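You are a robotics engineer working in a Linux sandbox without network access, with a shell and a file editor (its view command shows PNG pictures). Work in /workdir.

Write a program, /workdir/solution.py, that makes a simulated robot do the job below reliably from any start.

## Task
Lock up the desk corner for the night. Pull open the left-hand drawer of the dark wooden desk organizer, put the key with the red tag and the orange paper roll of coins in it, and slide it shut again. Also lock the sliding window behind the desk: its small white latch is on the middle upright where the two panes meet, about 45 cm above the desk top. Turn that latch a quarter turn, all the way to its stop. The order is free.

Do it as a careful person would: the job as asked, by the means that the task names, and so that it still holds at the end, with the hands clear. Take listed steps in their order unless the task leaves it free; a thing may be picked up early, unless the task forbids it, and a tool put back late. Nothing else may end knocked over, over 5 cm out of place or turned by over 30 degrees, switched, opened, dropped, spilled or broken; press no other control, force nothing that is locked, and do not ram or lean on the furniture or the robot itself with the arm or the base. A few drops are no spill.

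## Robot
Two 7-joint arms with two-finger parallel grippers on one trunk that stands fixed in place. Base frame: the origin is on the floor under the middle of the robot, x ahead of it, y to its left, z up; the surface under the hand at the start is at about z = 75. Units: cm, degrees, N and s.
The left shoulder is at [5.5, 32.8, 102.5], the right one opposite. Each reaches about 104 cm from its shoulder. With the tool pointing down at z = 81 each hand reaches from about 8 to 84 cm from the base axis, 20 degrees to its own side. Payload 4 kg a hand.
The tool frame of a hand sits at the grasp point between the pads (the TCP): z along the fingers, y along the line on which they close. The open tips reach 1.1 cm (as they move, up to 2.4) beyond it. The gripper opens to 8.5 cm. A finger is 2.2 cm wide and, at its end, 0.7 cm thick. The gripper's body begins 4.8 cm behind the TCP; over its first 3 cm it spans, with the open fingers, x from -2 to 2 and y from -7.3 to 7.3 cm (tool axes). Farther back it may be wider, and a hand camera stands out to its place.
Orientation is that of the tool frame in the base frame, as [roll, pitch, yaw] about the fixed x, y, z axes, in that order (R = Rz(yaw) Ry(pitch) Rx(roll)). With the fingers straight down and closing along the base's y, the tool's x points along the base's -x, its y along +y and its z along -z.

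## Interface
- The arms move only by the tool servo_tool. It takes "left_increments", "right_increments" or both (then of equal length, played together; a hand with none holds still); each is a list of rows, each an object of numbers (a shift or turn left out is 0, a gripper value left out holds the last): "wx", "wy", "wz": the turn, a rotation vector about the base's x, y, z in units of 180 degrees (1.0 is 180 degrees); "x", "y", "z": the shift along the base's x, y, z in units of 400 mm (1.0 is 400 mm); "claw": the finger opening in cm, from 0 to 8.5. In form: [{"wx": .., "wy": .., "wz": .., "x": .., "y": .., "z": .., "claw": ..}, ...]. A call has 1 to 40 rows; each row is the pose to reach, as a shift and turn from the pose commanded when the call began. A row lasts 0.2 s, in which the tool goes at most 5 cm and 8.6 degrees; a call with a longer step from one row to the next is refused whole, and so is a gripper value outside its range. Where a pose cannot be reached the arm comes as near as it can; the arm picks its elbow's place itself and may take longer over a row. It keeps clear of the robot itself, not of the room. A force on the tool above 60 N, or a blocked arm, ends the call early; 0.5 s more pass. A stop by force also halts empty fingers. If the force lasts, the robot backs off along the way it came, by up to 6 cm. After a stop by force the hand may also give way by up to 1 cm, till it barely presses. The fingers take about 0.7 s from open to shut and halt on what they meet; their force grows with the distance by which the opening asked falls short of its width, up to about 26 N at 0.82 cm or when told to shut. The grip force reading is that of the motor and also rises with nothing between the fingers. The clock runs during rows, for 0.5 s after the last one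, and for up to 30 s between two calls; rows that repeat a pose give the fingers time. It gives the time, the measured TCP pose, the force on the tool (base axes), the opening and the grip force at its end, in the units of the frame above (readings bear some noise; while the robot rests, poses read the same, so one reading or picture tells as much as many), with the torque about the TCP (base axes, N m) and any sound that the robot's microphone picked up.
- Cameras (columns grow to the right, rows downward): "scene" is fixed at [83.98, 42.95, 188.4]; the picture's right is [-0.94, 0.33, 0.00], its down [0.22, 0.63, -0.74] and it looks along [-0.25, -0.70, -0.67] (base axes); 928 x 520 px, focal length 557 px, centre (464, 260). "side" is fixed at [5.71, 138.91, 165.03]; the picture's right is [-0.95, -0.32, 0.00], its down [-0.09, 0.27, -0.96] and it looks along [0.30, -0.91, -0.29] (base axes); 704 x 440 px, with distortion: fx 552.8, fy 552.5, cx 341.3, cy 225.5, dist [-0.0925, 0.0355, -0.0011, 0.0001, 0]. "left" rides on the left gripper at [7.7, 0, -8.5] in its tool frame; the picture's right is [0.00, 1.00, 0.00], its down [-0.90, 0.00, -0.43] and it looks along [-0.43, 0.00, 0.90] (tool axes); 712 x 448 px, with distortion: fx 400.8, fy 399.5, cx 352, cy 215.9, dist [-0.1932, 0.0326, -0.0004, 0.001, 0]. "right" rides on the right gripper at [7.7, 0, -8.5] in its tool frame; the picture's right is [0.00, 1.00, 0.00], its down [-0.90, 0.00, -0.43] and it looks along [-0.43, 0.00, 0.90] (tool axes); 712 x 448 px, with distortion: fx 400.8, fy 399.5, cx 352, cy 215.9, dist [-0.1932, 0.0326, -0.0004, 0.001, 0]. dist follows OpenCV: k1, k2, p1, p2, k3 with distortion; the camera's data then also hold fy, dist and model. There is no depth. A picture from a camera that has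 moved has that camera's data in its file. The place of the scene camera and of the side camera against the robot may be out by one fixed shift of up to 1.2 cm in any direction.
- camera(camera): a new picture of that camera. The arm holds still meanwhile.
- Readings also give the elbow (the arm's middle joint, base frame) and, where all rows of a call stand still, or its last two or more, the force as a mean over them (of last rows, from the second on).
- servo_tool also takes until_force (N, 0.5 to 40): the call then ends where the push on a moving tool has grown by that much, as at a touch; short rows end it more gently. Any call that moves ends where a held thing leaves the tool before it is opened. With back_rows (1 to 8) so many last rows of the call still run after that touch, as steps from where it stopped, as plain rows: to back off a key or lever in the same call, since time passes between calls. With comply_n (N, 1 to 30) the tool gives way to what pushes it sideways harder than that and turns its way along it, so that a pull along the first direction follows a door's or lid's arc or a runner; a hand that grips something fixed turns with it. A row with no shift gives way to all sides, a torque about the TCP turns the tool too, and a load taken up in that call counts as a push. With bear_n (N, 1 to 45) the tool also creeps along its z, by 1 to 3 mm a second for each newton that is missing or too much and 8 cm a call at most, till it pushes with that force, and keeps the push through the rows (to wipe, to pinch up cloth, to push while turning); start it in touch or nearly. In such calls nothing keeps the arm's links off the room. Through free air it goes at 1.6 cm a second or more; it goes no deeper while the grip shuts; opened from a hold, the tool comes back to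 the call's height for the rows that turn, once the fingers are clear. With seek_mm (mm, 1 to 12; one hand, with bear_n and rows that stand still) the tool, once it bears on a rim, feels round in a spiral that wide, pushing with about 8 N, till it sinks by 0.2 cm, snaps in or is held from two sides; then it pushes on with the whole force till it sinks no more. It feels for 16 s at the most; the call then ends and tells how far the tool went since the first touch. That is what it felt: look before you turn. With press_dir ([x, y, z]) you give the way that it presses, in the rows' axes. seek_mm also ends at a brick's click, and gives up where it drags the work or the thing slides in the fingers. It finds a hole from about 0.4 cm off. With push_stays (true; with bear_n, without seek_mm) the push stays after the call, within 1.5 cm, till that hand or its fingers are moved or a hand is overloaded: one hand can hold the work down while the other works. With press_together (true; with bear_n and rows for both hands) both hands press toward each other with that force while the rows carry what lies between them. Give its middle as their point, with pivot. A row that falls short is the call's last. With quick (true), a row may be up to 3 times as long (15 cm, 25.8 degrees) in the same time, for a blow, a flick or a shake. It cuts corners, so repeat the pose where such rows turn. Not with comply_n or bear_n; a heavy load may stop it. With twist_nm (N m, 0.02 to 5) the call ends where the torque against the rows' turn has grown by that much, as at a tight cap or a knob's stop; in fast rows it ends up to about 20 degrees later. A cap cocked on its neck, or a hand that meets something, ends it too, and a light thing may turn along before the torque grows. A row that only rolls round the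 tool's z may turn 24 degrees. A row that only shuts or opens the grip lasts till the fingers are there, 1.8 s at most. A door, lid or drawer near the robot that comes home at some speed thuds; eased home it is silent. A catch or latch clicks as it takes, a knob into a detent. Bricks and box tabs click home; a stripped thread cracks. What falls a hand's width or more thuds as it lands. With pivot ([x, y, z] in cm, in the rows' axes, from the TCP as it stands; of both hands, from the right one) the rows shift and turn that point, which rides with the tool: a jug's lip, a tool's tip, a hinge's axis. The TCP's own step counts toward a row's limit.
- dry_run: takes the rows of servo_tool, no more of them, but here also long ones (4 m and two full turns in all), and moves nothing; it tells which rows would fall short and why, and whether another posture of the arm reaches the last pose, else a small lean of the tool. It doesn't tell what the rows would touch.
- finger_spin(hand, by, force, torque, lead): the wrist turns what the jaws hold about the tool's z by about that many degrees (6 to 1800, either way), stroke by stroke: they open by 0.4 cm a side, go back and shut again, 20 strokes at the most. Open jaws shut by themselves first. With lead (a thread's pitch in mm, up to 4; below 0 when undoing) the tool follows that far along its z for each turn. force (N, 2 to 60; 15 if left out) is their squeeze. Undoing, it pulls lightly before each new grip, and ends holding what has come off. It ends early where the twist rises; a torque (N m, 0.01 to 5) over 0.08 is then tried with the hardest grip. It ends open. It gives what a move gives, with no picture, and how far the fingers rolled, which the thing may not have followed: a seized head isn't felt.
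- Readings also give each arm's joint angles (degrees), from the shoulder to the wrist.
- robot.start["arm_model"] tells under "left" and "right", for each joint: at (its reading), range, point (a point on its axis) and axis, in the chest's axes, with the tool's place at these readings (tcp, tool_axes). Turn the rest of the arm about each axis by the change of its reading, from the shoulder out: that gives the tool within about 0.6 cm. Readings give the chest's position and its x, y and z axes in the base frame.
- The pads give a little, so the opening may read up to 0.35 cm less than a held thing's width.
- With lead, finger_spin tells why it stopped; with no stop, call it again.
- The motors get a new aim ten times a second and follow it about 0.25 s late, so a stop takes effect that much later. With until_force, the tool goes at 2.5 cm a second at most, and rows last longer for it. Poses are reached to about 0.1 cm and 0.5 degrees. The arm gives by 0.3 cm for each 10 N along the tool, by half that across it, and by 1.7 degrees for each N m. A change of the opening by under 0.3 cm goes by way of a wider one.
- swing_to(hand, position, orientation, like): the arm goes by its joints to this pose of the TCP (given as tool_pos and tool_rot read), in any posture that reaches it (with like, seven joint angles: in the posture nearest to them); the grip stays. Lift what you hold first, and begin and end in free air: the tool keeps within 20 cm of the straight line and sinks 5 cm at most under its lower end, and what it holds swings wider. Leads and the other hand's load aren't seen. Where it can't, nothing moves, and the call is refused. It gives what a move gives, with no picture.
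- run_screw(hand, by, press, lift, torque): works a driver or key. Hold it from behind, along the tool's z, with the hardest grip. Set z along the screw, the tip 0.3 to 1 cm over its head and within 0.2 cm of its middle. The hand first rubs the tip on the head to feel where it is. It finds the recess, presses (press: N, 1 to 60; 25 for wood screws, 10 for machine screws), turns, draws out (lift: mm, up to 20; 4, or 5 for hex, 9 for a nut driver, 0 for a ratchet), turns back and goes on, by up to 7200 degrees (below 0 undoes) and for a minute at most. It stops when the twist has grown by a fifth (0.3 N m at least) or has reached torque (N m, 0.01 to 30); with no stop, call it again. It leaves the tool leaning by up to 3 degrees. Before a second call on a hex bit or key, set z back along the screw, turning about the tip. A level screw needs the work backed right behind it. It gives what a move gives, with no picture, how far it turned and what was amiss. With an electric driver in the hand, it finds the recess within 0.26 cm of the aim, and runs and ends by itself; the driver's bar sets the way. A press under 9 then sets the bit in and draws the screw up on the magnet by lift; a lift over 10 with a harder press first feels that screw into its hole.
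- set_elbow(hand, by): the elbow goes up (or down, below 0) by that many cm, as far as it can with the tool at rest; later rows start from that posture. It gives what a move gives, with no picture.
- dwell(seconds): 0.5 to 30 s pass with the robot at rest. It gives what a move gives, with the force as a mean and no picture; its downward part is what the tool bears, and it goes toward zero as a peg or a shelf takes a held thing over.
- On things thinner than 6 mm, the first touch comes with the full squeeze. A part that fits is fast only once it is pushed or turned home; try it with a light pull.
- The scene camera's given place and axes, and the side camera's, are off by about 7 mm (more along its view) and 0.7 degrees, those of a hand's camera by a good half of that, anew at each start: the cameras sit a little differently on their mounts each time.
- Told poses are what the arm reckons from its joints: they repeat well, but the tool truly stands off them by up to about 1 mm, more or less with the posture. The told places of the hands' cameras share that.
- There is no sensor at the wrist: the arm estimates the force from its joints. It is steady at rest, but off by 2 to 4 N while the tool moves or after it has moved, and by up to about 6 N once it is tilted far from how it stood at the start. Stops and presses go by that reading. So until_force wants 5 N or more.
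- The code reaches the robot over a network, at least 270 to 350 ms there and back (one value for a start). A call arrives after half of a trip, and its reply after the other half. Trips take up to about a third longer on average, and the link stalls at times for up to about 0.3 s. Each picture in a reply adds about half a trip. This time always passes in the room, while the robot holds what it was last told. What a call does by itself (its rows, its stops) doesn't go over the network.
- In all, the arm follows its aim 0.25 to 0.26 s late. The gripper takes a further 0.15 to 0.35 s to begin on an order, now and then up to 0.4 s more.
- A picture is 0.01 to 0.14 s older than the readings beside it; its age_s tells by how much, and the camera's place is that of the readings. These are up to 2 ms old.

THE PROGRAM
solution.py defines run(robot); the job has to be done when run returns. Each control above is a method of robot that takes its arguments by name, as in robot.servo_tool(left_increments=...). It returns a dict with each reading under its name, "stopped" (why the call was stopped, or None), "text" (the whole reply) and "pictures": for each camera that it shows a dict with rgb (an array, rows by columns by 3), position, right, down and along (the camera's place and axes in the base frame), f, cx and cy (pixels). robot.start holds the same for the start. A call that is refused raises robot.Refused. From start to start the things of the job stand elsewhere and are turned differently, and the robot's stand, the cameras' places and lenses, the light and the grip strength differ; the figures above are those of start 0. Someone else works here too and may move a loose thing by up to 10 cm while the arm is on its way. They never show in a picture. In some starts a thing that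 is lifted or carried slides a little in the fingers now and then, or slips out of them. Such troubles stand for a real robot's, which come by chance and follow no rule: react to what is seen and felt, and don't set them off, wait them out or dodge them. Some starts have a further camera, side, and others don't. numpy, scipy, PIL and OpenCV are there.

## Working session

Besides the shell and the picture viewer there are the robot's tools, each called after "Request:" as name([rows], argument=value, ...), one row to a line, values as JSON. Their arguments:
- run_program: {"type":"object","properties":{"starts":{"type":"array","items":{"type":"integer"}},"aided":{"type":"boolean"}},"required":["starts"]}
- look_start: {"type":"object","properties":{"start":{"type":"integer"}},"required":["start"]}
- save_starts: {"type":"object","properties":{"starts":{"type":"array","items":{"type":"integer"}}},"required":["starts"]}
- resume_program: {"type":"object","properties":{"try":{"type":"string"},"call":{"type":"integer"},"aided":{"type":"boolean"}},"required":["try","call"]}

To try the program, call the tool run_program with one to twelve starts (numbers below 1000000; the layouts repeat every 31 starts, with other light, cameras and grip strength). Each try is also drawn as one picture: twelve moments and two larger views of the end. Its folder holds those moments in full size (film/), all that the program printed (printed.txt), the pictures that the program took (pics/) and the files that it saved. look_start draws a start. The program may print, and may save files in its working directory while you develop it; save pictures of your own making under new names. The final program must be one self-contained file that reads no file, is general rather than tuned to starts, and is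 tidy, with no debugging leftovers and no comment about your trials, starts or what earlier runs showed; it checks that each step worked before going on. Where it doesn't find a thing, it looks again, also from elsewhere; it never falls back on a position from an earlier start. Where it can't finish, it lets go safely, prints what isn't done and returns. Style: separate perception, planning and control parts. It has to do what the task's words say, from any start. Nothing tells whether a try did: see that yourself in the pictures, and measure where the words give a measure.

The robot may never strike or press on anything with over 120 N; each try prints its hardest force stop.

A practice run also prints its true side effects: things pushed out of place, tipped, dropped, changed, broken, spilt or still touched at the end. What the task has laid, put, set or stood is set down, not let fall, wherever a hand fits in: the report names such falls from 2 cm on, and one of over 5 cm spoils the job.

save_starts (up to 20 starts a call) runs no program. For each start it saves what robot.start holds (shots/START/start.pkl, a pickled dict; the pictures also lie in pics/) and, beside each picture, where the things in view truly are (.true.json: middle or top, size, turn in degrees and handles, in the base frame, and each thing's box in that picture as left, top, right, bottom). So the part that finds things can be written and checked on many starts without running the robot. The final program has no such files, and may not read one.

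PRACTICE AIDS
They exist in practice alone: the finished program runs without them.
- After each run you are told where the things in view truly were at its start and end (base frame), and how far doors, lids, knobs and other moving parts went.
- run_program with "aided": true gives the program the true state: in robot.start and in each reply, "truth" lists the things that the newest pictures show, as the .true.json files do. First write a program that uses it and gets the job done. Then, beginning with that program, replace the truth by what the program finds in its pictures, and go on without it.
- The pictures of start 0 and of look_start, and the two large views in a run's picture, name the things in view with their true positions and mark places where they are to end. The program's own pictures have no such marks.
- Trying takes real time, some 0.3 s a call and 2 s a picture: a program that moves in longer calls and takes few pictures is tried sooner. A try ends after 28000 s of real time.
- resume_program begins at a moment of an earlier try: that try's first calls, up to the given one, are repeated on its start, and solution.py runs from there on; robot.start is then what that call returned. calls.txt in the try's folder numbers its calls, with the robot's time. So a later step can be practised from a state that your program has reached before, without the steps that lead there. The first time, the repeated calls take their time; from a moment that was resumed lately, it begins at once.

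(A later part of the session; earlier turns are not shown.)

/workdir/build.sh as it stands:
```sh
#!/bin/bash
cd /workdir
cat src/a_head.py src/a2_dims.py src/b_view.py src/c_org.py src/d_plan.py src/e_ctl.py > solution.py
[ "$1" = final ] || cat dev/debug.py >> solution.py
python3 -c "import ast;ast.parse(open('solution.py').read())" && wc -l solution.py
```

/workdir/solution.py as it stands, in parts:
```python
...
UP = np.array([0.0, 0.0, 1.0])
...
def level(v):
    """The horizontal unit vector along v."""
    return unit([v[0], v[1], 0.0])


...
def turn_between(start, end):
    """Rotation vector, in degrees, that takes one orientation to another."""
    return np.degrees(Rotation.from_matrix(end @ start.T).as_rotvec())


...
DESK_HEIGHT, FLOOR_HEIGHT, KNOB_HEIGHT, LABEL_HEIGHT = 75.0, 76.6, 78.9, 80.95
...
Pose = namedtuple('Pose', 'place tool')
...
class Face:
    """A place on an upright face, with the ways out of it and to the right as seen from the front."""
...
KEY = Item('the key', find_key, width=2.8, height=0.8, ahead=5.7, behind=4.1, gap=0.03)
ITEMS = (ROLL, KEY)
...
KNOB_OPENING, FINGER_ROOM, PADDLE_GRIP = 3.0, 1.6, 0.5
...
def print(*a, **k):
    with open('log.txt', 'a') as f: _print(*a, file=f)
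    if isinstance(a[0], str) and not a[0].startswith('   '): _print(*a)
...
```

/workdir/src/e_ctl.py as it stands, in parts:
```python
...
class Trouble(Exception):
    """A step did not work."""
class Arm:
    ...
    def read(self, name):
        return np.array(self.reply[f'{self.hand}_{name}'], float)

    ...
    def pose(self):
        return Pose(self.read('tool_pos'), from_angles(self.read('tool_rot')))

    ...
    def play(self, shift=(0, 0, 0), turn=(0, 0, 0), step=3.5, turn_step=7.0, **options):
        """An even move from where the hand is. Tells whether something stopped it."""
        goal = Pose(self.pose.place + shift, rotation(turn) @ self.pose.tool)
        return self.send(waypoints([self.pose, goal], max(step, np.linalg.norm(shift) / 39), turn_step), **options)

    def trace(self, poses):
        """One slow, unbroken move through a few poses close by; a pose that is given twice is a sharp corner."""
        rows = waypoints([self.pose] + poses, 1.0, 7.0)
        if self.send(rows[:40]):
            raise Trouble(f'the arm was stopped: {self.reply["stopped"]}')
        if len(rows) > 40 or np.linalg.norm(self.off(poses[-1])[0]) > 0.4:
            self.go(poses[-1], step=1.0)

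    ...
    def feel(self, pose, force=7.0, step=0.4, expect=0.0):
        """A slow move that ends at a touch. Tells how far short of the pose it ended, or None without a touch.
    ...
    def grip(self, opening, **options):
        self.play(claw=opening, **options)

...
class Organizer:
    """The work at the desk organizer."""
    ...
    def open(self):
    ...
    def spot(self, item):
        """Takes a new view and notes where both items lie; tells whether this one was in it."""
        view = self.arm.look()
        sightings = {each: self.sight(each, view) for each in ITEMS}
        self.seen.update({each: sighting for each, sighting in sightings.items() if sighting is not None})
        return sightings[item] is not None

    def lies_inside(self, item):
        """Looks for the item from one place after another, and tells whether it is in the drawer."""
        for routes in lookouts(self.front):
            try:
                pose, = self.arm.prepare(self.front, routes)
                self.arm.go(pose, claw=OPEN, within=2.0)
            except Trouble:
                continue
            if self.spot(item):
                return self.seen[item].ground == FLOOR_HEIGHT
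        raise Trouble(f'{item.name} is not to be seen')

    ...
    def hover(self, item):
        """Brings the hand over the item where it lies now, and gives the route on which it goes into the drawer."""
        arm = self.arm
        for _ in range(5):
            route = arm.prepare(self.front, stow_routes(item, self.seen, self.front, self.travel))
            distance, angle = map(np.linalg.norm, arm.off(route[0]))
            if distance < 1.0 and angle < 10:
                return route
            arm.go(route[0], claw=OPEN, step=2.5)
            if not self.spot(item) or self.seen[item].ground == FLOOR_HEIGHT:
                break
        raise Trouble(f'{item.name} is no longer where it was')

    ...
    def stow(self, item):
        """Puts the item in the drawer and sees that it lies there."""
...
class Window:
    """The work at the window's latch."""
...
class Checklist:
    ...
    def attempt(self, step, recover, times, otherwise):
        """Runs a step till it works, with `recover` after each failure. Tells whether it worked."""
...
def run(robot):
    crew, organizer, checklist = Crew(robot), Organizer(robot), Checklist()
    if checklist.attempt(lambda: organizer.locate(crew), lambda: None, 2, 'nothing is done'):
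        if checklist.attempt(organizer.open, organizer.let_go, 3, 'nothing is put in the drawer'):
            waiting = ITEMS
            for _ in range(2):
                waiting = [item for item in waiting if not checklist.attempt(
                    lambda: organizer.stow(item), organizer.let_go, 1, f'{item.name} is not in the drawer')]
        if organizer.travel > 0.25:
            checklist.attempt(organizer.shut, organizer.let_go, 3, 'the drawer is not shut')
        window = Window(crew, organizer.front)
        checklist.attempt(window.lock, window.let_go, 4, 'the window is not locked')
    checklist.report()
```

Request:
run_program(starts=[15,16,18,19,33,35,37,38,41,44], aided=true)

```text
start 15: the program ran to its end; ended at 214 s after 95 calls; force stops 0; side effects: none; picture: runs/020_start15/film.png
truly, at the start (base frame, cm): stamp drawer middle [67.5, -21.1, 78.2], slid to 0.0 (shut 0.0, open 11.0); ignition key middle [75.0, -15.5, 84.4], turned -45.0 degrees; coin roll middle [61.8, -28.6, 85.2], turned -61.0 degrees; window latch middle [86.4, -77.6, 121.9], turned to 90.0 degrees (shut 0.0, open 90.0); glasses case lid middle [48.1, -37.8, 87.0], turned to -0.0 degrees (shut 0.0, open 100.0); glasses case middle [48.1, -37.8, 85.0], turned -133.0 degrees; knitted hat middle [53.8, -54.0, 87.6]; clip drawer middle [45.7, -41.8, 78.2], slid to 0.0 (shut 0.0, open 11.0); desk organizer middle [58.8, -33.8, 79.8], turned -137.0 degrees; pencil middle [39.6, -64.4, 85.3], turned -128.0 degrees; pen middle [37.0, -66.3, 84.9], turned -152.0 degrees; pen middle [38.1, -67.3, 85.0], turned -91.0 degrees; pencil cup middle [38.4, -65.5, 82.9], turned -135.0 degrees
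truly, at the end (base frame, cm): stamp drawer middle [67.5, -21.1, 78.2], slid to 0.0 (shut 0.0, open 11.0); ignition key middle [73.5, -17.9, 77.0], turned -137.0 degrees; coin roll middle [63.3, -26.0, 77.8], turned -47.0 degrees; window latch middle [85.6, -78.4, 121.0], turned to -0.0 degrees (shut 0.0, open 90.0); tall carton wall-side flap middle [50.7, -76.6, 101.0], turned to 2.0 degrees (shut -88.0, open 175.0); berry box rear flap middle [94.5, -46.7, 107.6], turned to -0.0 degrees (shut -88.0, open 175.0); tied cable bundle middle [83.6, -43.5, 98.9], turned -83.0 degrees; floppy disk middle [61.6, -76.8, 91.4], turned -141.0 degrees; tall carton rear flap middle [50.6, -87.4, 101.0], turned to 3.0 degrees (shut -88.0, open 175.0); sliding window middle [105.9, -61.0, 143.9], slid to 0.0 (shut 0.0, open 45.0); diskette stand middle [61.7, -76.9, 89.5], turned -141.0 degrees; berry box middle [87.7, -39.6, 97.8], turned -136.0 degrees; knitted hat middle [53.8, -54.0, 87.6]; tall carton front flap middle [39.6, -76.4, 96.0], turned to 172.0 degrees (shut -88.0, open 175.0); old modem middle [92.3, -35.0, 97.4], turned -131.0 degrees
truly, parts that move: stamp drawer slides from 0 (shut) to 110 (open) mm: 0 at the start, 0 to 108.6 on the way, 0 at the end; window latch turns from 0 (shut) to 90 (open) degrees: 90 at the start, -0 to 90 on the way, -0 at the end; glasses case lid turns from 0 (shut) to 100 (open) degrees: -0 at the start, -0 to -0 on the way, -0 at the end; clip drawer slides from 0 (shut) to 110 (open) mm: 0 at the start, 0 to 0 on the way, 0 at the end; writing board slides from 0 (shut) to 300 (open) mm: 0 at the start, 0 to 0 on the way, 0 at the end; berry box wall-side flap turns from -88 (shut) to 175 (open) degrees: 22 at the start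, 22 to 22 on the way, 22 at the end; berry box rear flap turns from -88 (shut) to 175 (open) degrees: -0 at the start, -0 to -0 on the way, -0 at the end; sliding window slides from 0 (shut) to 450 (open) mm: 0 at the start, 0 to 0 on the way, 0 at the end
The key and the coins are in the shut drawer, and the window is locked.

start 16: the program ran to its end; ended at 223 s after 97 calls; force stops 0; side effects: none; picture: runs/020_start16/film.png
truly, at the start (base frame, cm): stamp drawer middle [67.5, -21.1, 78.2], slid to 0.0 (shut 0.0, open 11.0); ignition key middle [75.0, -15.5, 84.4], turned -45.0 degrees; coin roll middle [59.5, -30.0, 85.2], turned 29.0 degrees; window latch middle [86.4, -77.6, 121.9], turned to 90.0 degrees (shut 0.0, open 90.0); glasses case lid middle [48.1, -37.8, 87.0], turned to -0.0 degrees (shut 0.0, open 100.0); glasses case middle [48.1, -37.8, 85.0], turned -133.0 degrees; knitted hat middle [53.8, -54.0, 87.6]; clip drawer middle [45.7, -41.8, 78.2], slid to 0.0 (shut 0.0, open 11.0); desk organizer middle [58.8, -33.8, 79.8], turned -137.0 degrees; pencil middle [39.6, -64.4, 85.3], turned -128.0 degrees; pen middle [37.0, -66.3, 84.9], turned -152.0 degrees; pen middle [38.1, -67.3, 85.0], turned -91.0 degrees; pencil cup middle [38.4, -65.5, 82.9], turned -135.0 degrees
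truly, at the end (base frame, cm): stamp drawer middle [67.5, -21.1, 78.2], slid to -0.0 (shut 0.0, open 11.0); ignition key middle [73.7, -18.2, 77.0], turned -136.0 degrees; coin roll middle [63.2, -26.0, 77.8], turned 134.0 degrees; window latch middle [85.6, -78.4, 121.0], turned to -0.0 degrees (shut 0.0, open 90.0); tall carton wall-side flap middle [50.7, -76.6, 101.0], turned to 2.0 degrees (shut -88.0, open 175.0); berry box rear flap middle [94.5, -46.7, 107.6], turned to -0.0 degrees (shut -88.0, open 175.0); tied cable bundle middle [83.6, -43.5, 98.9], turned -83.0 degrees; floppy disk middle [61.6, -76.8, 91.4], turned -141.0 degrees; tall carton rear flap middle [50.6, -87.4, 101.0], turned to 3.0 degrees (shut -88.0, open 175.0); diskette stand middle [61.7, -76.9, 89.5], turned -141.0 degrees; sliding window middle [105.9, -61.0, 143.9], slid to 0.01 (shut 0.0, open 45.0); berry box middle [87.7, -39.6, 97.8], turned -136.0 degrees; knitted hat middle [53.8, -54.0, 87.6]; tall carton front flap middle [39.6, -76.4, 96.0], turned to 172.0 degrees (shut -88.0, open 175.0); old modem middle [92.3, -35.0, 97.4], turned -131.0 degrees
truly, parts that move: stamp drawer slides from 0 (shut) to 110 (open) mm: 0 at the start, 0 to 108.2 on the way, -0 at the end; window latch turns from 0 (shut) to 90 (open) degrees: 90 at the start, -0 to 90 on the way, -0 at the end; glasses case lid turns from 0 (shut) to 100 (open) degrees: -0 at the start, -0 to -0 on the way, -0 at the end; clip drawer slides from 0 (shut) to 110 (open) mm: 0 at the start, 0 to 0 on the way, 0 at the end; writing board slides from 0 (shut) to 300 (open) mm: 0 at the start, 0 to 0 on the way, 0 at the end; berry box wall-side flap turns from -88 (shut) to 175 (open) degrees: 22 at the start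, 22 to 22 on the way, 22 at the end; berry box rear flap turns from -88 (shut) to 175 (open) degrees: -0 at the start, -0 to -0 on the way, -0 at the end; sliding window slides from 0 (shut) to 450 (open) mm: 0 at the start, 0 to 0.1 on the way, 0.1 at the end
The key and the coins are in the shut drawer, and the window is locked.

start 18: the program ran to its end; ended at 202 s after 94 calls; force stops 0; side effects: none; picture: runs/020_start18/film.png
truly, at the start (base frame, cm): stamp drawer middle [67.5, -21.1, 78.2], slid to 0.0 (shut 0.0, open 11.0); ignition key middle [75.0, -15.5, 84.4], turned -45.0 degrees; coin roll middle [59.3, -28.0, 85.2], turned 86.0 degrees; window latch middle [86.4, -77.6, 121.9], turned to 90.0 degrees (shut 0.0, open 90.0); glasses case lid middle [48.1, -37.8, 87.0], turned to -0.0 degrees (shut 0.0, open 100.0); glasses case middle [48.1, -37.8, 85.0], turned -133.0 degrees; knitted hat middle [53.8, -54.0, 87.6]; clip drawer middle [45.7, -41.8, 78.2], slid to 0.0 (shut 0.0, open 11.0); desk organizer middle [58.8, -33.8, 79.8], turned -137.0 degrees; pencil middle [39.6, -64.4, 85.3], turned -128.0 degrees; pen middle [37.0, -66.3, 84.9], turned -152.0 degrees; pen middle [38.1, -67.3, 85.0], turned -91.0 degrees; pencil cup middle [38.4, -65.5, 82.9], turned -135.0 degrees
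truly, at the end (base frame, cm): stamp drawer middle [67.5, -21.1, 78.2], slid to 0.0 (shut 0.0, open 11.0); ignition key middle [73.6, -18.1, 77.0], turned -138.0 degrees; coin roll middle [63.4, -26.1, 77.8], turned 133.0 degrees; window latch middle [85.6, -78.4, 121.0], turned to -0.0 degrees (shut 0.0, open 90.0); berry box rear flap middle [94.5, -46.7, 107.6], turned to -0.0 degrees (shut -88.0, open 175.0); tall carton wall-side flap middle [50.7, -76.6, 101.0], turned to 2.0 degrees (shut -88.0, open 175.0); tied cable bundle middle [83.6, -43.5, 98.9], turned -83.0 degrees; floppy disk middle [61.6, -76.8, 91.4], turned -141.0 degrees; tall carton rear flap middle [50.6, -87.4, 101.0], turned to 3.0 degrees (shut -88.0, open 175.0); sliding window middle [105.9, -61.0, 143.9], slid to -0.0 (shut 0.0, open 45.0); diskette stand middle [61.7, -76.9, 89.5], turned -141.0 degrees; berry box middle [87.7, -39.6, 97.8], turned -136.0 degrees; knitted hat middle [53.8, -54.0, 87.6]; tall carton front flap middle [39.6, -76.4, 96.0], turned to 172.0 degrees (shut -88.0, open 175.0); old modem middle [92.3, -35.0, 97.4], turned -131.0 degrees
truly, parts that move: stamp drawer slides from 0 (shut) to 110 (open) mm: 0 at the start, 0 to 109.3 on the way, 0 at the end; window latch turns from 0 (shut) to 90 (open) degrees: 90 at the start, -0 to 90 on the way, -0 at the end; glasses case lid turns from 0 (shut) to 100 (open) degrees: -0 at the start, -0 to -0 on the way, -0 at the end; clip drawer slides from 0 (shut) to 110 (open) mm: 0 at the start, 0 to 0 on the way, 0 at the end; writing board slides from 0 (shut) to 300 (open) mm: 0 at the start, 0 to 0 on the way, 0 at the end; berry box wall-side flap turns from -88 (shut) to 175 (open) degrees: 22 at the start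, 22 to 22 on the way, 22 at the end; berry box rear flap turns from -88 (shut) to 175 (open) degrees: -0 at the start, -0 to -0 on the way, -0 at the end; sliding window slides from 0 (shut) to 450 (open) mm: 0 at the start, 0 to 0 on the way, -0 at the end
The key and the coins are in the shut drawer, and the window is locked.

start 19: the program ran to its end; ended at 200 s after 94 calls; force stops 0; side effects: none; picture: runs/020_start19/film.png
truly, at the start (base frame, cm): stamp drawer middle [67.5, -21.1, 78.2], slid to 0.0 (shut 0.0, open 11.0); ignition key middle [75.0, -15.5, 84.4], turned -45.0 degrees; coin roll middle [59.7, -24.9, 85.2], turned 104.0 degrees; window latch middle [86.4, -77.6, 121.9], turned to 90.0 degrees (shut 0.0, open 90.0); glasses case lid middle [48.1, -37.8, 87.0], turned to -0.0 degrees (shut 0.0, open 100.0); glasses case middle [48.1, -37.8, 85.0], turned -133.0 degrees; knitted hat middle [53.8, -54.0, 87.6]; clip drawer middle [45.7, -41.8, 78.2], slid to 0.0 (shut 0.0, open 11.0); desk organizer middle [58.8, -33.8, 79.8], turned -137.0 degrees; pencil middle [39.6, -64.4, 85.3], turned -128.0 degrees; pen middle [37.0, -66.3, 84.9], turned -152.0 degrees; pen middle [38.1, -67.3, 85.0], turned -91.0 degrees; pencil cup middle [38.4, -65.5, 82.9], turned -135.0 degrees
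truly, at the end (base frame, cm): stamp drawer middle [67.5, -21.1, 78.2], slid to 0.0 (shut 0.0, open 11.0); ignition key middle [73.6, -18.3, 77.0], turned -138.0 degrees; coin roll middle [63.3, -26.1, 77.8], turned 134.0 degrees; window latch middle [85.6, -78.4, 121.0], turned to -0.0 degrees (shut 0.0, open 90.0); berry box rear flap middle [94.5, -46.7, 107.6], turned to -0.0 degrees (shut -88.0, open 175.0); tall carton wall-side flap middle [50.7, -76.6, 101.0], turned to 2.0 degrees (shut -88.0, open 175.0); tied cable bundle middle [83.6, -43.5, 98.9], turned -83.0 degrees; floppy disk middle [61.6, -76.8, 91.4], turned -141.0 degrees; tall carton rear flap middle [50.6, -87.4, 101.0], turned to 3.0 degrees (shut -88.0, open 175.0); sliding window middle [105.9, -61.0, 143.9], slid to 0.0 (shut 0.0, open 45.0); diskette stand middle [61.7, -76.9, 89.5], turned -141.0 degrees; berry box middle [87.7, -39.6, 97.8], turned -136.0 degrees; knitted hat middle [53.8, -54.0, 87.6]; tall carton front flap middle [39.6, -76.4, 96.0], turned to 172.0 degrees (shut -88.0, open 175.0); old modem middle [92.3, -35.0, 97.4], turned -131.0 degrees
truly, parts that move: stamp drawer slides from 0 (shut) to 110 (open) mm: 0 at the start, 0 to 108.3 on the way, 0 at the end; window latch turns from 0 (shut) to 90 (open) degrees: 90 at the start, -0 to 90 on the way, -0 at the end; glasses case lid turns from 0 (shut) to 100 (open) degrees: -0 at the start, -0 to -0 on the way, -0 at the end; clip drawer slides from 0 (shut) to 110 (open) mm: 0 at the start, 0 to 0 on the way, 0 at the end; writing board slides from 0 (shut) to 300 (open) mm: 0 at the start, 0 to 0 on the way, 0 at the end; berry box wall-side flap turns from -88 (shut) to 175 (open) degrees: 22 at the start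, 22 to 22 on the way, 22 at the end; berry box rear flap turns from -88 (shut) to 175 (open) degrees: -0 at the start, -0 to -0 on the way, -0 at the end; sliding window slides from 0 (shut) to 450 (open) mm: 0 at the start, 0 to 0 on the way, 0 at the end
The key and the coins are in the shut drawer, and the window is locked.

start 33: the program ran to its end; ended at 195 s after 96 calls; force stops 0; side effects: none; picture: runs/020_start33/film.png
truly, at the start (base frame, cm): stamp drawer middle [71.0, -17.6, 78.2], slid to 0.0 (shut 0.0, open 11.0); ignition key middle [78.6, -11.9, 84.4], turned -45.0 degrees; coin roll middle [62.6, -22.7, 85.2], turned -79.0 degrees; window latch middle [89.9, -74.0, 121.9], turned to 90.0 degrees (shut 0.0, open 90.0); glasses case lid middle [51.7, -34.2, 87.0], turned to -0.0 degrees (shut 0.0, open 100.0); glasses case middle [51.7, -34.2, 85.0], turned -133.0 degrees; knitted hat middle [57.3, -50.5, 87.6]; clip drawer middle [49.3, -38.2, 78.2], slid to 0.0 (shut 0.0, open 11.0); pencil middle [43.2, -60.9, 85.3], turned -128.0 degrees; pen middle [40.5, -62.8, 84.9], turned -152.0 degrees; pen middle [41.6, -63.7, 85.0], turned -91.0 degrees; desk organizer middle [62.4, -30.3, 79.8], turned -137.0 degrees; pencil cup middle [41.9, -62.0, 82.9], turned -135.0 degrees; tall carton front flap middle [43.2, -72.9, 96.0], turned to 172.0 degrees (shut -88.0, open 175.0); staple remover middle [30.7, -59.9, 80.0], turned 155.0 degrees; composition book middle [34.6, -59.4, 77.0], turned -136.0 degrees
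truly, at the end (base frame, cm): stamp drawer middle [71.0, -17.6, 78.2], slid to 0.0 (shut 0.0, open 11.0); ignition key middle [77.2, -14.4, 77.0], turned -135.0 degrees; coin roll middle [66.9, -22.7, 77.8], turned -46.0 degrees; window latch middle [89.1, -74.8, 121.0], turned to -0.0 degrees (shut 0.0, open 90.0); tall carton wall-side flap middle [54.3, -73.0, 101.0], turned to 2.0 degrees (shut -88.0, open 175.0); berry box rear flap middle [98.1, -43.1, 107.6], turned to -0.0 degrees (shut -88.0, open 175.0); tied cable bundle middle [87.2, -40.0, 98.9], turned -83.0 degrees; floppy disk middle [65.1, -73.3, 91.4], turned -141.0 degrees; tall carton rear flap middle [54.1, -83.8, 101.0], turned to 3.0 degrees (shut -88.0, open 175.0); sliding window middle [109.5, -57.5, 143.9], slid to 0.01 (shut 0.0, open 45.0); diskette stand middle [65.2, -73.4, 89.5], turned -141.0 degrees; berry box middle [91.2, -36.1, 97.8], turned -136.0 degrees; knitted hat middle [57.3, -50.5, 87.6]; tall carton front flap middle [43.2, -72.9, 96.0], turned to 172.0 degrees (shut -88.0, open 175.0)
truly, parts that move: stamp drawer slides from 0 (shut) to 110 (open) mm: 0 at the start, 0 to 108.5 on the way, 0 at the end; window latch turns from 0 (shut) to 90 (open) degrees: 90 at the start, -0 to 90 on the way, -0 at the end; glasses case lid turns from 0 (shut) to 100 (open) degrees: -0 at the start, -0 to -0 on the way, -0 at the end; clip drawer slides from 0 (shut) to 110 (open) mm: 0 at the start, 0 to 0 on the way, 0 at the end; tall carton front flap turns from -88 (shut) to 175 (open) degrees: 172 at the start, 172 to 172 on the way, 172 at the end; writing board slides from 0 (shut) to 300 (open) mm: 0 at the start, 0 to 0 on the way, 0 at the end; berry box wall-side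 flap turns from -88 (shut) to 175 (open) degrees: 22 at the start, 22 to 22 on the way, 22 at the end; berry box rear flap turns from -88 (shut) to 175 (open) degrees: -0 at the start, -0 to -0 on the way, -0 at the end
The key and the coins are in the shut drawer, and the window is locked.

start 35: the program ran to its end; ended at 198 s after 94 calls; force stops 0; side effects: none; picture: runs/020_start35/film.png
truly, at the start (base frame, cm): stamp drawer middle [60.4, -28.2, 78.2], slid to 0.0 (shut 0.0, open 11.0); ignition key middle [68.0, -22.6, 84.4], turned -45.0 degrees; coin roll middle [58.4, -29.3, 85.2], turned -23.0 degrees; window latch middle [79.3, -84.6, 121.9], turned to 90.0 degrees (shut 0.0, open 90.0); glasses case lid middle [41.0, -44.8, 87.0], turned to -0.0 degrees (shut 0.0, open 100.0); glasses case middle [41.0, -44.8, 85.0], turned -133.0 degrees; desk organizer middle [51.8, -40.9, 79.8], turned -137.0 degrees; clip drawer middle [38.7, -48.9, 78.2], slid to 0.0 (shut 0.0, open 11.0); knitted hat middle [46.7, -61.1, 87.6]; stuffed tote bag middle [60.1, 53.0, 93.9], turned -135.0 degrees
truly, at the end (base frame, cm): stamp drawer middle [60.4, -28.2, 78.2], slid to -0.0 (shut 0.0, open 11.0); ignition key middle [66.4, -24.8, 77.0], turned 46.0 degrees; coin roll middle [59.3, -30.4, 77.8], turned -46.0 degrees; window latch middle [78.5, -85.4, 121.0], turned to -0.0 degrees (shut 0.0, open 90.0); tall carton wall-side flap middle [43.6, -83.6, 101.0], turned to 2.0 degrees (shut -88.0, open 175.0); berry box rear flap middle [87.5, -53.8, 107.6], turned to -0.0 degrees (shut -88.0, open 175.0); tied cable bundle middle [76.6, -50.6, 98.9], turned -83.0 degrees; floppy disk middle [54.5, -83.9, 91.4], turned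 -141.0 degrees; tall carton rear flap middle [43.5, -94.4, 101.0], turned to 3.0 degrees (shut -88.0, open 175.0); diskette stand middle [54.6, -84.0, 89.5], turned -141.0 degrees; sliding window middle [98.9, -68.1, 143.9], slid to 0.01 (shut 0.0, open 45.0); stuffed tote bag middle [60.1, 53.0, 93.9], turned -135.0 degrees; berry box middle [80.6, -46.7, 97.8], turned -136.0 degrees; knitted hat middle [46.7, -61.1, 87.6]; tall carton front flap middle [32.6, -83.5, 96.0], turned to 172.0 degrees (shut -88.0, open 175.0); old modem middle [85.2, -42.1, 97.4], turned -131.0 degrees
truly, parts that move: stamp drawer slides from 0 (shut) to 110 (open) mm: 0 at the start, 0 to 108.8 on the way, -0 at the end; window latch turns from 0 (shut) to 90 (open) degrees: 90 at the start, -0 to 90 on the way, -0 at the end; glasses case lid turns from 0 (shut) to 100 (open) degrees: -0 at the start, -0 to -0 on the way, -0 at the end; clip drawer slides from 0 (shut) to 110 (open) mm: 0 at the start, 0 to 0 on the way, 0 at the end; berry box wall-side flap turns from -88 (shut) to 175 (open) degrees: 22 at the start, 22 to 22 on the way, 22 at the end; berry box rear flap turns from -88 (shut) to 175 (open) degrees: -0 at the start, -0 to -0 on the way, -0 at the end; sliding window slides from 0 (shut) to 450 (open) mm: 0 at the start, 0 to 0.1 on the way, 0.1 at the end; tall carton wall-side flap turns from -88 (shut) to 175 (open) degrees: 2 at the start, 2 to 2 on the way, 2 at the end
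The key and the coins are in the shut drawer, and the window is locked.

start 37: the program ran to its end; ended at 226 s after 101 calls; force stops 0; side effects: none; picture: runs/020_start37/film.png
truly, at the start (base frame, cm): stamp drawer middle [27.8, -67.7, 78.2], slid to 0.0 (shut 0.0, open 11.0); ignition key middle [37.1, -69.0, 84.4], turned -90.0 degrees; coin roll middle [25.4, -69.5, 85.2], turned 151.0 degrees; window latch middle [1.2, -120.9, 121.9], turned to 90.0 degrees (shut 0.0, open 90.0); reading lamp head middle [40.2, 45.7, 125.9], turned to -0.0 degrees (shut -25.0, open 40.0)
truly, at the end (base frame, cm): stamp drawer middle [27.8, -67.7, 78.2], slid to -0.0 (shut 0.0, open 11.0); ignition key middle [34.3, -69.9, 77.0], turned 178.0 degrees; coin roll middle [25.3, -68.4, 77.8], turned 89.0 degrees; window latch middle [0.1, -120.9, 121.0], turned to -0.0 degrees (shut 0.0, open 90.0); reading lamp head middle [40.2, 45.7, 125.9], turned to -0.0 degrees (shut -25.0, open 40.0); tall carton wall-side flap middle [-23.3, -95.0, 101.0], turned to 2.0 degrees (shut -88.0, open 175.0); berry box rear flap middle [28.8, -104.8, 107.6], turned to -0.0 degrees (shut -88.0, open 175.0); tied cable bundle middle [23.4, -94.9, 98.9], turned -128.0 degrees; floppy disk middle [-15.8, -102.9, 91.4], turned 174.0 degrees; tall carton rear flap middle [-31.0, -102.5, 101.0], turned to 3.0 degrees (shut -88.0, open 175.0); sliding window middle [26.8, -123.1, 143.9], slid to -0.0 (shut 0.0, open 45.0); diskette stand middle [-15.8, -103.0, 89.5], turned 174.0 degrees; berry box middle [29.0, -95.0, 97.8], turned 179.0 degrees; knitted hat middle [-5.2, -81.2, 87.6]; tall carton front flap middle [-31.0, -87.0, 96.0], turned to 172.0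 degrees (shut -88.0, open 175.0); old modem middle [35.5, -95.0, 97.4], turned -176.0 degrees
truly, parts that move: stamp drawer slides from 0 (shut) to 110 (open) mm: 0 at the start, 0 to 107.8 on the way, -0 at the end; window latch turns from 0 (shut) to 90 (open) degrees: 90 at the start, -0 to 90 on the way, -0 at the end; reading lamp head turns from -25 (shut) to 40 (open) degrees: -0 at the start, -0 to -0 on the way, -0 at the end; glasses case lid turns from 0 (shut) to 100 (open) degrees: -0 at the start, -0 to -0 on the way, -0 at the end; clip drawer slides from 0 (shut) to 110 (open) mm: 0 at the start, 0 to 0 on the way, 0 at the end; berry box wall-side flap turns from -88 (shut) to 175 (open) degrees: 22 at the start, 22 to 22 on the way, 22 at the end; berry box rear flap turns from -88 (shut) to 175 (open) degrees: -0 at the start, -0 to -0 on the way, -0 at the end; sliding window slides from 0 (shut) to 450 (open) mm: 0 at the start, 0 to 0 on the way, -0 at the end
The key and the coins are in the shut drawer, and the window is locked.

start 38: the program ran to its end; ended at 205 s after 94 calls; force stops 0; side effects: none; picture: runs/020_start38/film.png
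truly, at the start (base frame, cm): stamp drawer middle [67.5, -21.1, 78.2], slid to 0.0 (shut 0.0, open 11.0); ignition key middle [75.0, -15.5, 84.4], turned -45.0 degrees; coin roll middle [66.0, -21.9, 85.2], turned -59.0 degrees; window latch middle [86.4, -77.6, 121.9], turned to 90.0 degrees (shut 0.0, open 90.0); glasses case lid middle [48.1, -37.8, 87.0], turned to -0.0 degrees (shut 0.0, open 100.0); glasses case middle [48.1, -37.8, 85.0], turned -133.0 degrees; knitted hat middle [53.8, -54.0, 87.6]; clip drawer middle [45.7, -41.8, 78.2], slid to 0.0 (shut 0.0, open 11.0); desk organizer middle [58.8, -33.8, 79.8], turned -137.0 degrees; pencil middle [39.6, -64.4, 85.3], turned -128.0 degrees; pen middle [37.0, -66.3, 84.9], turned -152.0 degrees; pen middle [38.1, -67.3, 85.0], turned -91.0 degrees; pencil cup middle [38.4, -65.5, 82.9], turned -135.0 degrees
truly, at the end (base frame, cm): stamp drawer middle [67.5, -21.1, 78.2], slid to -0.0 (shut 0.0, open 11.0); ignition key middle [73.8, -18.4, 77.0], turned -138.0 degrees; coin roll middle [66.6, -23.1, 77.8], turned -46.0 degrees; window latch middle [85.6, -78.4, 121.0], turned to -0.0 degrees (shut 0.0, open 90.0); berry box rear flap middle [94.5, -46.7, 107.6], turned to -0.0 degrees (shut -88.0, open 175.0); tall carton wall-side flap middle [50.7, -76.6, 101.0], turned to 2.0 degrees (shut -88.0, open 175.0); tied cable bundle middle [83.6, -43.5, 98.9], turned -83.0 degrees; floppy disk middle [61.6, -76.8, 91.4], turned -141.0 degrees; tall carton rear flap middle [50.6, -87.4, 101.0], turned to 3.0 degrees (shut -88.0, open 175.0); sliding window middle [105.9, -61.0, 143.9], slid to -0.0 (shut 0.0, open 45.0); diskette stand middle [61.7, -76.9, 89.5], turned -141.0 degrees; berry box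 middle [87.7, -39.6, 97.8], turned -136.0 degrees; knitted hat middle [53.8, -54.0, 87.6]; tall carton front flap middle [39.6, -76.4, 96.0], turned to 172.0 degrees (shut -88.0, open 175.0); old modem middle [92.3, -35.0, 97.4], turned -131.0 degrees
truly, parts that move: stamp drawer slides from 0 (shut) to 110 (open) mm: 0 at the start, 0 to 109 on the way, -0 at the end; window latch turns from 0 (shut) to 90 (open) degrees: 90 at the start, -0 to 90 on the way, -0 at the end; glasses case lid turns from 0 (shut) to 100 (open) degrees: -0 at the start, -0 to -0 on the way, -0 at the end; clip drawer slides from 0 (shut) to 110 (open) mm: 0 at the start, 0 to 0 on the way, 0 at the end; writing board slides from 0 (shut) to 300 (open) mm: 0 at the start, 0 to 0 on the way, 0 at the end; berry box wall-side flap turns from -88 (shut) to 175 (open) degrees: 22 at the start, 22 to 22 on the way, 22 at the end; berry box rear flap turns from -88 (shut) to 175 (open) degrees: -0 at the start, -0 to -0 on the way, -0 at the end; sliding window slides from 0 (shut) to 450 (open) mm: 0 at the start, 0 to 0 on the way, -0 at the end
The key and the coins are in the shut drawer, and the window is locked.

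start 41: the program ran to its end; ended at 196 s after 94 calls; force stops 0; side effects: none; picture: runs/020_start41/film.png
truly, at the start (base frame, cm): stamp drawer middle [60.4, -28.2, 78.2], slid to 0.0 (shut 0.0, open 11.0); ignition key middle [68.0, -22.6, 84.4], turned -45.0 degrees; coin roll middle [49.9, -34.2, 85.2], turned 94.0 degrees; window latch middle [79.3, -84.6, 121.9], turned to 90.0 degrees (shut 0.0, open 90.0); glasses case lid middle [41.0, -44.8, 87.0], turned to -0.0 degrees (shut 0.0, open 100.0); glasses case middle [41.0, -44.8, 85.0], turned -133.0 degrees; desk organizer middle [51.8, -40.9, 79.8], turned -137.0 degrees; clip drawer middle [38.7, -48.9, 78.2], slid to 0.0 (shut 0.0, open 11.0); knitted hat middle [46.7, -61.1, 87.6]; stuffed tote bag middle [60.1, 53.0, 93.9], turned -135.0 degrees
truly, at the end (base frame, cm): stamp drawer middle [60.4, -28.2, 78.2], slid to 0.0 (shut 0.0, open 11.0); ignition key middle [66.5, -25.0, 77.0], turned 45.0 degrees; coin roll middle [56.4, -33.3, 77.8], turned 134.0 degrees; window latch middle [78.5, -85.4, 121.0], turned to -0.0 degrees (shut 0.0, open 90.0); berry box rear flap middle [87.5, -53.8, 107.6], turned to -0.0 degrees (shut -88.0, open 175.0); tall carton wall-side flap middle [43.6, -83.6, 101.0], turned to 2.0 degrees (shut -88.0, open 175.0); tied cable bundle middle [76.6, -50.6, 98.9], turned -83.0 degrees; floppy disk middle [54.5, -83.9, 91.4], turned -141.0 degrees; tall carton rear flap middle [43.5, -94.4, 101.0], turned to 3.0 degrees (shut -88.0, open 175.0); sliding window middle [98.9, -68.1, 143.9], slid to -0.0 (shut 0.0, open 45.0); diskette stand middle [54.6, -84.0, 89.5], turned -141.0 degrees; stuffed tote bag middle [60.1, 53.0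, 93.9], turned -135.0 degrees; berry box middle [80.6, -46.7, 97.8], turned -136.0 degrees; knitted hat middle [46.7, -61.1, 87.6]; tall carton front flap middle [32.6, -83.5, 96.0], turned to 172.0 degrees (shut -88.0, open 175.0); old modem middle [85.2, -42.1, 97.4], turned -131.0 degrees
truly, parts that move: stamp drawer slides from 0 (shut) to 110 (open) mm: 0 at the start, 0 to 109.2 on the way, 0 at the end; window latch turns from 0 (shut) to 90 (open) degrees: 90 at the start, -0 to 90 on the way, -0 at the end; glasses case lid turns from 0 (shut) to 100 (open) degrees: -0 at the start, -0 to -0 on the way, -0 at the end; clip drawer slides from 0 (shut) to 110 (open) mm: 0 at the start, 0 to 0 on the way, 0 at the end; writing board slides from 0 (shut) to 300 (open) mm: 0 at the start, 0 to 0 on the way, 0 at the end; berry box wall-side flap turns from -88 (shut) to 175 (open) degrees: 22 at the start, 22 to 22 on the way, 22 at the end; berry box rear flap turns from -88 (shut) to 175 (open) degrees: -0 at the start, -0 to -0 on the way, -0 at the end; sliding window slides from 0 (shut) to 450 (open) mm: 0 at the start, 0 to 0 on the way, -0 at the end
The key and the coins are in the shut drawer, and the window is locked.

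start 44: the program ran to its end; ended at 200 s after 96 calls; force stops 0; side effects: none; picture: runs/020_start44/film.png
truly, at the start (base frame, cm): stamp drawer middle [60.4, -28.2, 78.2], slid to 0.0 (shut 0.0, open 11.0); ignition key middle [68.0, -22.6, 84.4], turned -45.0 degrees; coin roll middle [59.2, -29.8, 85.2], turned -149.0 degrees; window latch middle [79.3, -84.6, 121.9], turned to 90.0 degrees (shut 0.0, open 90.0); glasses case lid middle [41.0, -44.8, 87.0], turned to -0.0 degrees (shut 0.0, open 100.0); glasses case middle [41.0, -44.8, 85.0], turned -133.0 degrees; desk organizer middle [51.8, -40.9, 79.8], turned -137.0 degrees; clip drawer middle [38.7, -48.9, 78.2], slid to 0.0 (shut 0.0, open 11.0); knitted hat middle [46.7, -61.1, 87.6]; stuffed tote bag middle [60.1, 53.0, 93.9], turned -135.0 degrees
truly, at the end (base frame, cm): stamp drawer middle [60.4, -28.2, 78.2], slid to 0.0 (shut 0.0, open 11.0); ignition key middle [66.3, -25.0, 77.0], turned 41.0 degrees; coin roll middle [59.5, -30.1, 77.8], turned -47.0 degrees; window latch middle [78.5, -85.4, 121.0], turned to -0.0 degrees (shut 0.0, open 90.0); berry box rear flap middle [87.5, -53.8, 107.6], turned to -0.0 degrees (shut -88.0, open 175.0); tall carton wall-side flap middle [43.6, -83.6, 101.0], turned to 2.0 degrees (shut -88.0, open 175.0); tied cable bundle middle [76.6, -50.6, 98.9], turned -83.0 degrees; floppy disk middle [54.5, -83.9, 91.4], turned -141.0 degrees; tall carton rear flap middle [43.5, -94.4, 101.0], turned to 3.0 degrees (shut -88.0, open 175.0); sliding window middle [98.9, -68.1, 143.9], slid to -0.0 (shut 0.0, open 45.0); diskette stand middle [54.6, -84.0, 89.5], turned -141.0 degrees; stuffed tote bag middle [60.1, 53.0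, 93.9], turned -135.0 degrees; berry box middle [80.6, -46.7, 97.8], turned -136.0 degrees; knitted hat middle [46.7, -61.1, 87.6]; tall carton front flap middle [32.6, -83.5, 96.0], turned to 172.0 degrees (shut -88.0, open 175.0); old modem middle [85.2, -42.1, 97.4], turned -131.0 degrees
truly, parts that move: stamp drawer slides from 0 (shut) to 110 (open) mm: 0 at the start, 0 to 108.6 on the way, 0 at the end; window latch turns from 0 (shut) to 90 (open) degrees: 90 at the start, -0 to 90 on the way, -0 at the end; glasses case lid turns from 0 (shut) to 100 (open) degrees: -0 at the start, -0 to -0 on the way, -0 at the end; clip drawer slides from 0 (shut) to 110 (open) mm: 0 at the start, 0 to 0 on the way, 0 at the end; berry box wall-side flap turns from -88 (shut) to 175 (open) degrees: 22 at the start, 22 to 22 on the way, 22 at the end; berry box rear flap turns from -88 (shut) to 175 (open) degrees: -0 at the start, -0 to -0 on the way, -0 at the end; sliding window slides from 0 (shut) to 450 (open) mm: 0 at the start, 0 to 0 on the way, -0 at the end; tall carton wall-side flap turns from -88 (shut) to 175 (open) degrees: 2 at the start, 2 to 2 on the way, 2 at the end
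The key and the coins are in the shut drawer, and the window is locked.
```

```bash
cd /workdir && python3 - <<'E'
p='src/e_ctl.py'; s=open(p).read()
old=s[s.index("            waiting = ITEMS\n"):s.index("        if organizer.travel > 0.25:")]
new="""            for item in ITEMS * 2:
                if not organizer.holds(item):
                    checklist.attempt(lambda: organizer.stow(item), organizer.let_go, 1,
                                      f'{item.name} is not in the drawer')
"""
s=s.replace(old,new)
s=s.replace('''    def lies_inside(self, item):
''','''    def holds(self, item):
        """Whether the item lay in the drawer when it was last seen."""
        return item in self.seen and self.seen[item].ground == FLOOR_HEIGHT

    def lies_inside(self, item):
''')
s=s.replace('''                return self.seen[item].ground == FLOOR_HEIGHT
        raise Trouble(f'{item.name} is not to be seen')''','''                return self.holds(item)
        raise Trouble(f'{item.name} is not to be seen')''')
s=s.replace("if not self.spot(item) or self.seen[item].ground == FLOOR_HEIGHT:","if not self.spot(item) or self.holds(item):")
open(p,'w').write(s)
E
cat > dev/faults.py <<'E'

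# ---- faults of my own, to try the recovery paths ----
_count = {}
def _nth(key):
    _count[key] = _count.get(key, 0) + 1
    return _count[key]
_see_knob = Organizer.see_knob
def _f1(self, tool, travel):
    r = _see_knob(self, tool, travel)
    if _nth('knob') == 1:
        print('FAULT knob aside'); r = Face(r.origin + 2.6 * r.right, r.out)
    return r
Organizer.see_knob = _f1
_lay_in = Organizer.lay_in
def _f2(self, item, route):
    n = _nth('lay' + item.name); arm = self.arm
    if n == 1:
        print('FAULT drop on top', item.name)
        arm.trace([route[0], route[0], route[1], route[2]])
        held, arm.held = arm.held, None
        arm.grip(item.width + 2); arm.play(UP * 4); arm.held = held; arm.grip(0.0)
    return _lay_in(self, item, route)
Organizer.lay_in = _f2
_take = Organizer.take
def _f3(self, item, grasp):
    n = _nth('take' + item.name)
    if n == 1:
        print('FAULT grasp off', item.name)
        grasp = Pose(grasp.place + (level(grasp.tool[:, 1]) * 2.2 if item is KEY else level(grasp.tool[:, 0]) * 2.2), grasp.tool)
    return _take(self, item, grasp)
Organizer.take = _f3
_shut = Organizer.shut
def _f4(self):
    if _nth('shut') == 1:
        print('FAULT shut half'); arm = self.arm; feel = arm.feel
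        def short(pose, force=7.0, **k):
            if force == 16:
                feel(Pose(pose.place + self.front.out * 4, pose.tool), force=force, **k); return 4.0
            return feel(pose, force=force, **k)
        arm.feel = short
        try: return _shut(self)
        finally: del arm.feel
    return _shut(self)
Organizer.shut = _f4
_aim = Window.aim
def _f5(self, viewing):
    _aim(self, viewing)
    if _nth('aim') == 1:
        print('FAULT latch high'); self.latch = Face(self.latch.origin + UP * 1.7, self.latch.out)
Window.aim = _f5
_turn = Window.turn
def _f6(self):
    if _nth('turn') == 1:
        print('FAULT turn broken off'); arm, out = self.arm, self.latch.out
        for _ in range(2):
            before = arm.pose.tool
            arm.play(turn=out * 20, turn_step=3.6, pivot=(PADDLE_GRIP * before[:, 0]).tolist())
            self.turned += turn_between(before, arm.pose.tool) @ out
        raise Trouble('the latch slipped out of the fingers')
    return _turn(self)
Window.turn = _f6
E
./build.sh && cat dev/faults.py >> solution.py
```

```text
1402 solution.py
```

Request:
run_program(starts=[45,34], aided=true)

```text
start 45: the program ran to its end; ended at 374 s after 188 calls; force stops 0; side effects: none; picture: runs/021_start45/film.png
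truly, at the start (base frame, cm): stamp drawer middle [67.5, -21.1, 78.2], slid to 0.0 (shut 0.0, open 11.0); ignition key middle [75.0, -15.5, 84.4], turned -45.0 degrees; coin roll middle [61.5, -21.9, 85.2], turned -120.0 degrees; window latch middle [86.4, -77.6, 121.9], turned to 90.0 degrees (shut 0.0, open 90.0); glasses case lid middle [48.1, -37.8, 87.0], turned to -0.0 degrees (shut 0.0, open 100.0); glasses case middle [48.1, -37.8, 85.0], turned -133.0 degrees; knitted hat middle [53.8, -54.0, 87.6]; clip drawer middle [45.7, -41.8, 78.2], slid to 0.0 (shut 0.0, open 11.0); desk organizer middle [58.8, -33.8, 79.8], turned -137.0 degrees; pencil middle [39.6, -64.4, 85.3], turned -128.0 degrees; pen middle [37.0, -66.3, 84.9], turned -152.0 degrees; pen middle [38.1, -67.3, 85.0], turned -91.0 degrees; pencil cup middle [38.4, -65.5, 82.9], turned -135.0 degrees
truly, at the end (base frame, cm): stamp drawer middle [67.4, -21.2, 78.2], slid to 0.0 (shut 0.0, open 11.0); ignition key middle [73.1, -18.4, 77.0], turned 41.0 degrees; coin roll middle [64.3, -25.2, 77.8], turned -47.0 degrees; window latch middle [85.6, -78.4, 121.0], turned to -0.0 degrees (shut 0.0, open 90.0); berry box rear flap middle [94.5, -46.7, 107.6], turned to -0.0 degrees (shut -88.0, open 175.0); tall carton wall-side flap middle [50.7, -76.6, 101.0], turned to 2.0 degrees (shut -88.0, open 175.0); tied cable bundle middle [83.6, -43.5, 98.9], turned -83.0 degrees; floppy disk middle [61.6, -76.8, 91.4], turned -141.0 degrees; tall carton rear flap middle [50.6, -87.4, 101.0], turned to 3.0 degrees (shut -88.0, open 175.0); sliding window middle [105.9, -61.0, 143.9], slid to -0.0 (shut 0.0, open 45.0); diskette stand middle [61.7, -76.9, 89.5], turned -141.0 degrees; berry box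 middle [87.7, -39.6, 97.8], turned -136.0 degrees; knitted hat middle [53.8, -54.0, 87.6]; tall carton front flap middle [39.6, -76.4, 96.0], turned to 172.0 degrees (shut -88.0, open 175.0); old modem middle [92.3, -35.0, 97.4], turned -131.0 degrees
truly, parts that move: stamp drawer slides from 0 (shut) to 110 (open) mm: 0 at the start, 0 to 109 on the way, 0 at the end; window latch turns from 0 (shut) to 90 (open) degrees: 90 at the start, -0 to 90 on the way, -0 at the end; glasses case lid turns from 0 (shut) to 100 (open) degrees: -0 at the start, -0 to -0 on the way, -0 at the end; clip drawer slides from 0 (shut) to 110 (open) mm: 0 at the start, 0 to 0 on the way, 0 at the end; writing board slides from 0 (shut) to 300 (open) mm: 0 at the start, 0 to 0 on the way, 0 at the end; berry box wall-side flap turns from -88 (shut) to 175 (open) degrees: 22 at the start, 22 to 22 on the way, 22 at the end; berry box rear flap turns from -88 (shut) to 175 (open) degrees: -0 at the start, -0 to -0 on the way, -0 at the end; sliding window slides from 0 (shut) to 450 (open) mm: 0 at the start, 0 to 0 on the way, -0 at the end
FAULT knob aside
A step failed: the drawer did not come out.
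FAULT grasp off the roll of coins
Trying again: the fingers missed the middle of the roll of coins.
FAULT drop on top the roll of coins
Trying again: the roll of coins slipped out of the fingers.
FAULT grasp off the key
Trying again: the fingers did not come down beside the key.
FAULT drop on top the key
Trying again: the key slipped out of the fingers.
FAULT shut half
A step failed: the drawer did not go home.
FAULT latch high
A step failed: the fingers did not get round the latch.
FAULT turn broken off
A step failed: the latch slipped out of the fingers.
The key and the coins are in the shut drawer, and the window is locked.

start 34: the program ran to its end; ended at 379 s after 192 calls; force stops 0; side effects: none; picture: runs/021_start34/film.png
truly, at the start (base frame, cm): stamp drawer middle [27.8, -67.7, 78.2], slid to 0.0 (shut 0.0, open 11.0); ignition key middle [37.1, -69.0, 84.4], turned -90.0 degrees; coin roll middle [25.7, -67.1, 85.2], turned -154.0 degrees; window latch middle [1.2, -120.9, 121.9], turned to 90.0 degrees (shut 0.0, open 90.0); reading lamp head middle [40.2, 45.7, 125.9], turned to -0.0 degrees (shut -25.0, open 40.0); reading lamp knob middle [45.4, 49.2, 134.2], turned to 0.0 degrees (shut 0.0, open 90.0); glasses case lid middle [2.3, -65.7, 87.0], turned to -0.0 degrees (shut 0.0, open 100.0); glasses case middle [2.3, -65.7, 85.0], turned -178.0 degrees; desk organizer middle [12.7, -70.5, 79.8], turned 178.0 degrees; tied cable bundle middle [23.4, -94.9, 98.9], turned -128.0 degrees; berry box middle [29.0, -95.0, 97.8], turned 179.0 degrees; knitted hat middle [-5.2, -81.2, 87.6]; old modem middle [35.5, -95.0, 97.4], turned -176.0 degrees; clip drawer middle [-2.2, -66.9, 78.2], slid to 0.0 (shut 0.0, open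 11.0); plastic document sleeve middle [29.5, -95.5, 90.1], turned -177.0 degrees; berry box wall-side flap middle [43.2, -95.2, 109.3], turned to 22.0 degrees (shut -88.0, open 175.0)
truly, at the end (base frame, cm): stamp drawer middle [27.7, -67.6, 78.2], slid to -0.0 (shut 0.0, open 11.0); ignition key middle [33.7, -69.3, 77.0], turned -1.0 degrees; coin roll middle [25.6, -68.1, 77.8], turned -91.0 degrees; window latch middle [0.1, -120.9, 121.0], turned to -0.0 degrees (shut 0.0, open 90.0); reading lamp head middle [40.2, 45.7, 125.9], turned to -0.0 degrees (shut -25.0, open 40.0); reading lamp knob middle [45.4, 49.2, 134.2], turned to 0.0 degrees (shut 0.0, open 90.0); tall carton wall-side flap middle [-23.3, -95.0, 101.0], turned to 2.0 degrees (shut -88.0, open 175.0); berry box rear flap middle [28.8, -104.8, 107.6], turned to -0.0 degrees (shut -88.0, open 175.0); tied cable bundle middle [23.4, -94.9, 98.9], turned -128.0 degrees; floppy disk middle [-15.8, -102.9, 91.4], turned 174.0 degrees; tall carton rear flap middle [-31.0, -102.5, 101.0], turned to 3.0 degrees (shut -88.0, open 175.0); diskette stand middle [-15.8, -103.0, 89.5], turned 174.0 degrees; sliding window middle [26.8, -123.1, 143.9], slid to 0.01 (shut 0.0, open 45.0); berry box middle [29.0, -95.0, 97.8], turned 179.0 degrees; knitted hat middle [-5.2, -81.2, 87.6]; tall carton front flap middle [-31.0, -87.0, 96.0], turned to 172.0 degrees (shut -88.0, open 175.0)
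truly, parts that move: stamp drawer slides from 0 (shut) to 110 (open) mm: 0 at the start, 0 to 108 on the way, -0 at the end; window latch turns from 0 (shut) to 90 (open) degrees: 90 at the start, -0 to 90 on the way, -0 at the end; reading lamp head turns from -25 (shut) to 40 (open) degrees: -0 at the start, -0 to -0 on the way, -0 at the end; reading lamp knob turns from 0 (shut) to 90 (open) degrees: 0 at the start, 0 to 0 on the way, 0 at the end; glasses case lid turns from 0 (shut) to 100 (open) degrees: -0 at the start, -0 to -0 on the way, -0 at the end; clip drawer slides from 0 (shut) to 110 (open) mm: 0 at the start, 0 to 0 on the way, 0 at the end; berry box wall-side flap turns from -88 (shut) to 175 (open) degrees: 22 at the start, 22 to 22 on the way, 22 at the end; berry box rear flap turns from -88 (shut) to 175 (open) degrees: -0 at the start, -0 to -0 on the way, -0 at the end
FAULT knob aside
A step failed: the drawer did not come out.
FAULT grasp off the roll of coins
Trying again: the fingers missed the middle of the roll of coins.
FAULT drop on top the roll of coins
Trying again: the roll of coins slipped out of the fingers.
FAULT grasp off the key
Trying again: the fingers did not come down beside the key.
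FAULT drop on top the key
Trying again: the key slipped out of the fingers.
FAULT shut half
A step failed: the drawer did not go home.
FAULT latch high
A step failed: the fingers did not get round the latch.
FAULT turn broken off
A step failed: the latch slipped out of the fingers.
The key and the coins are in the shut drawer, and the window is locked.
```

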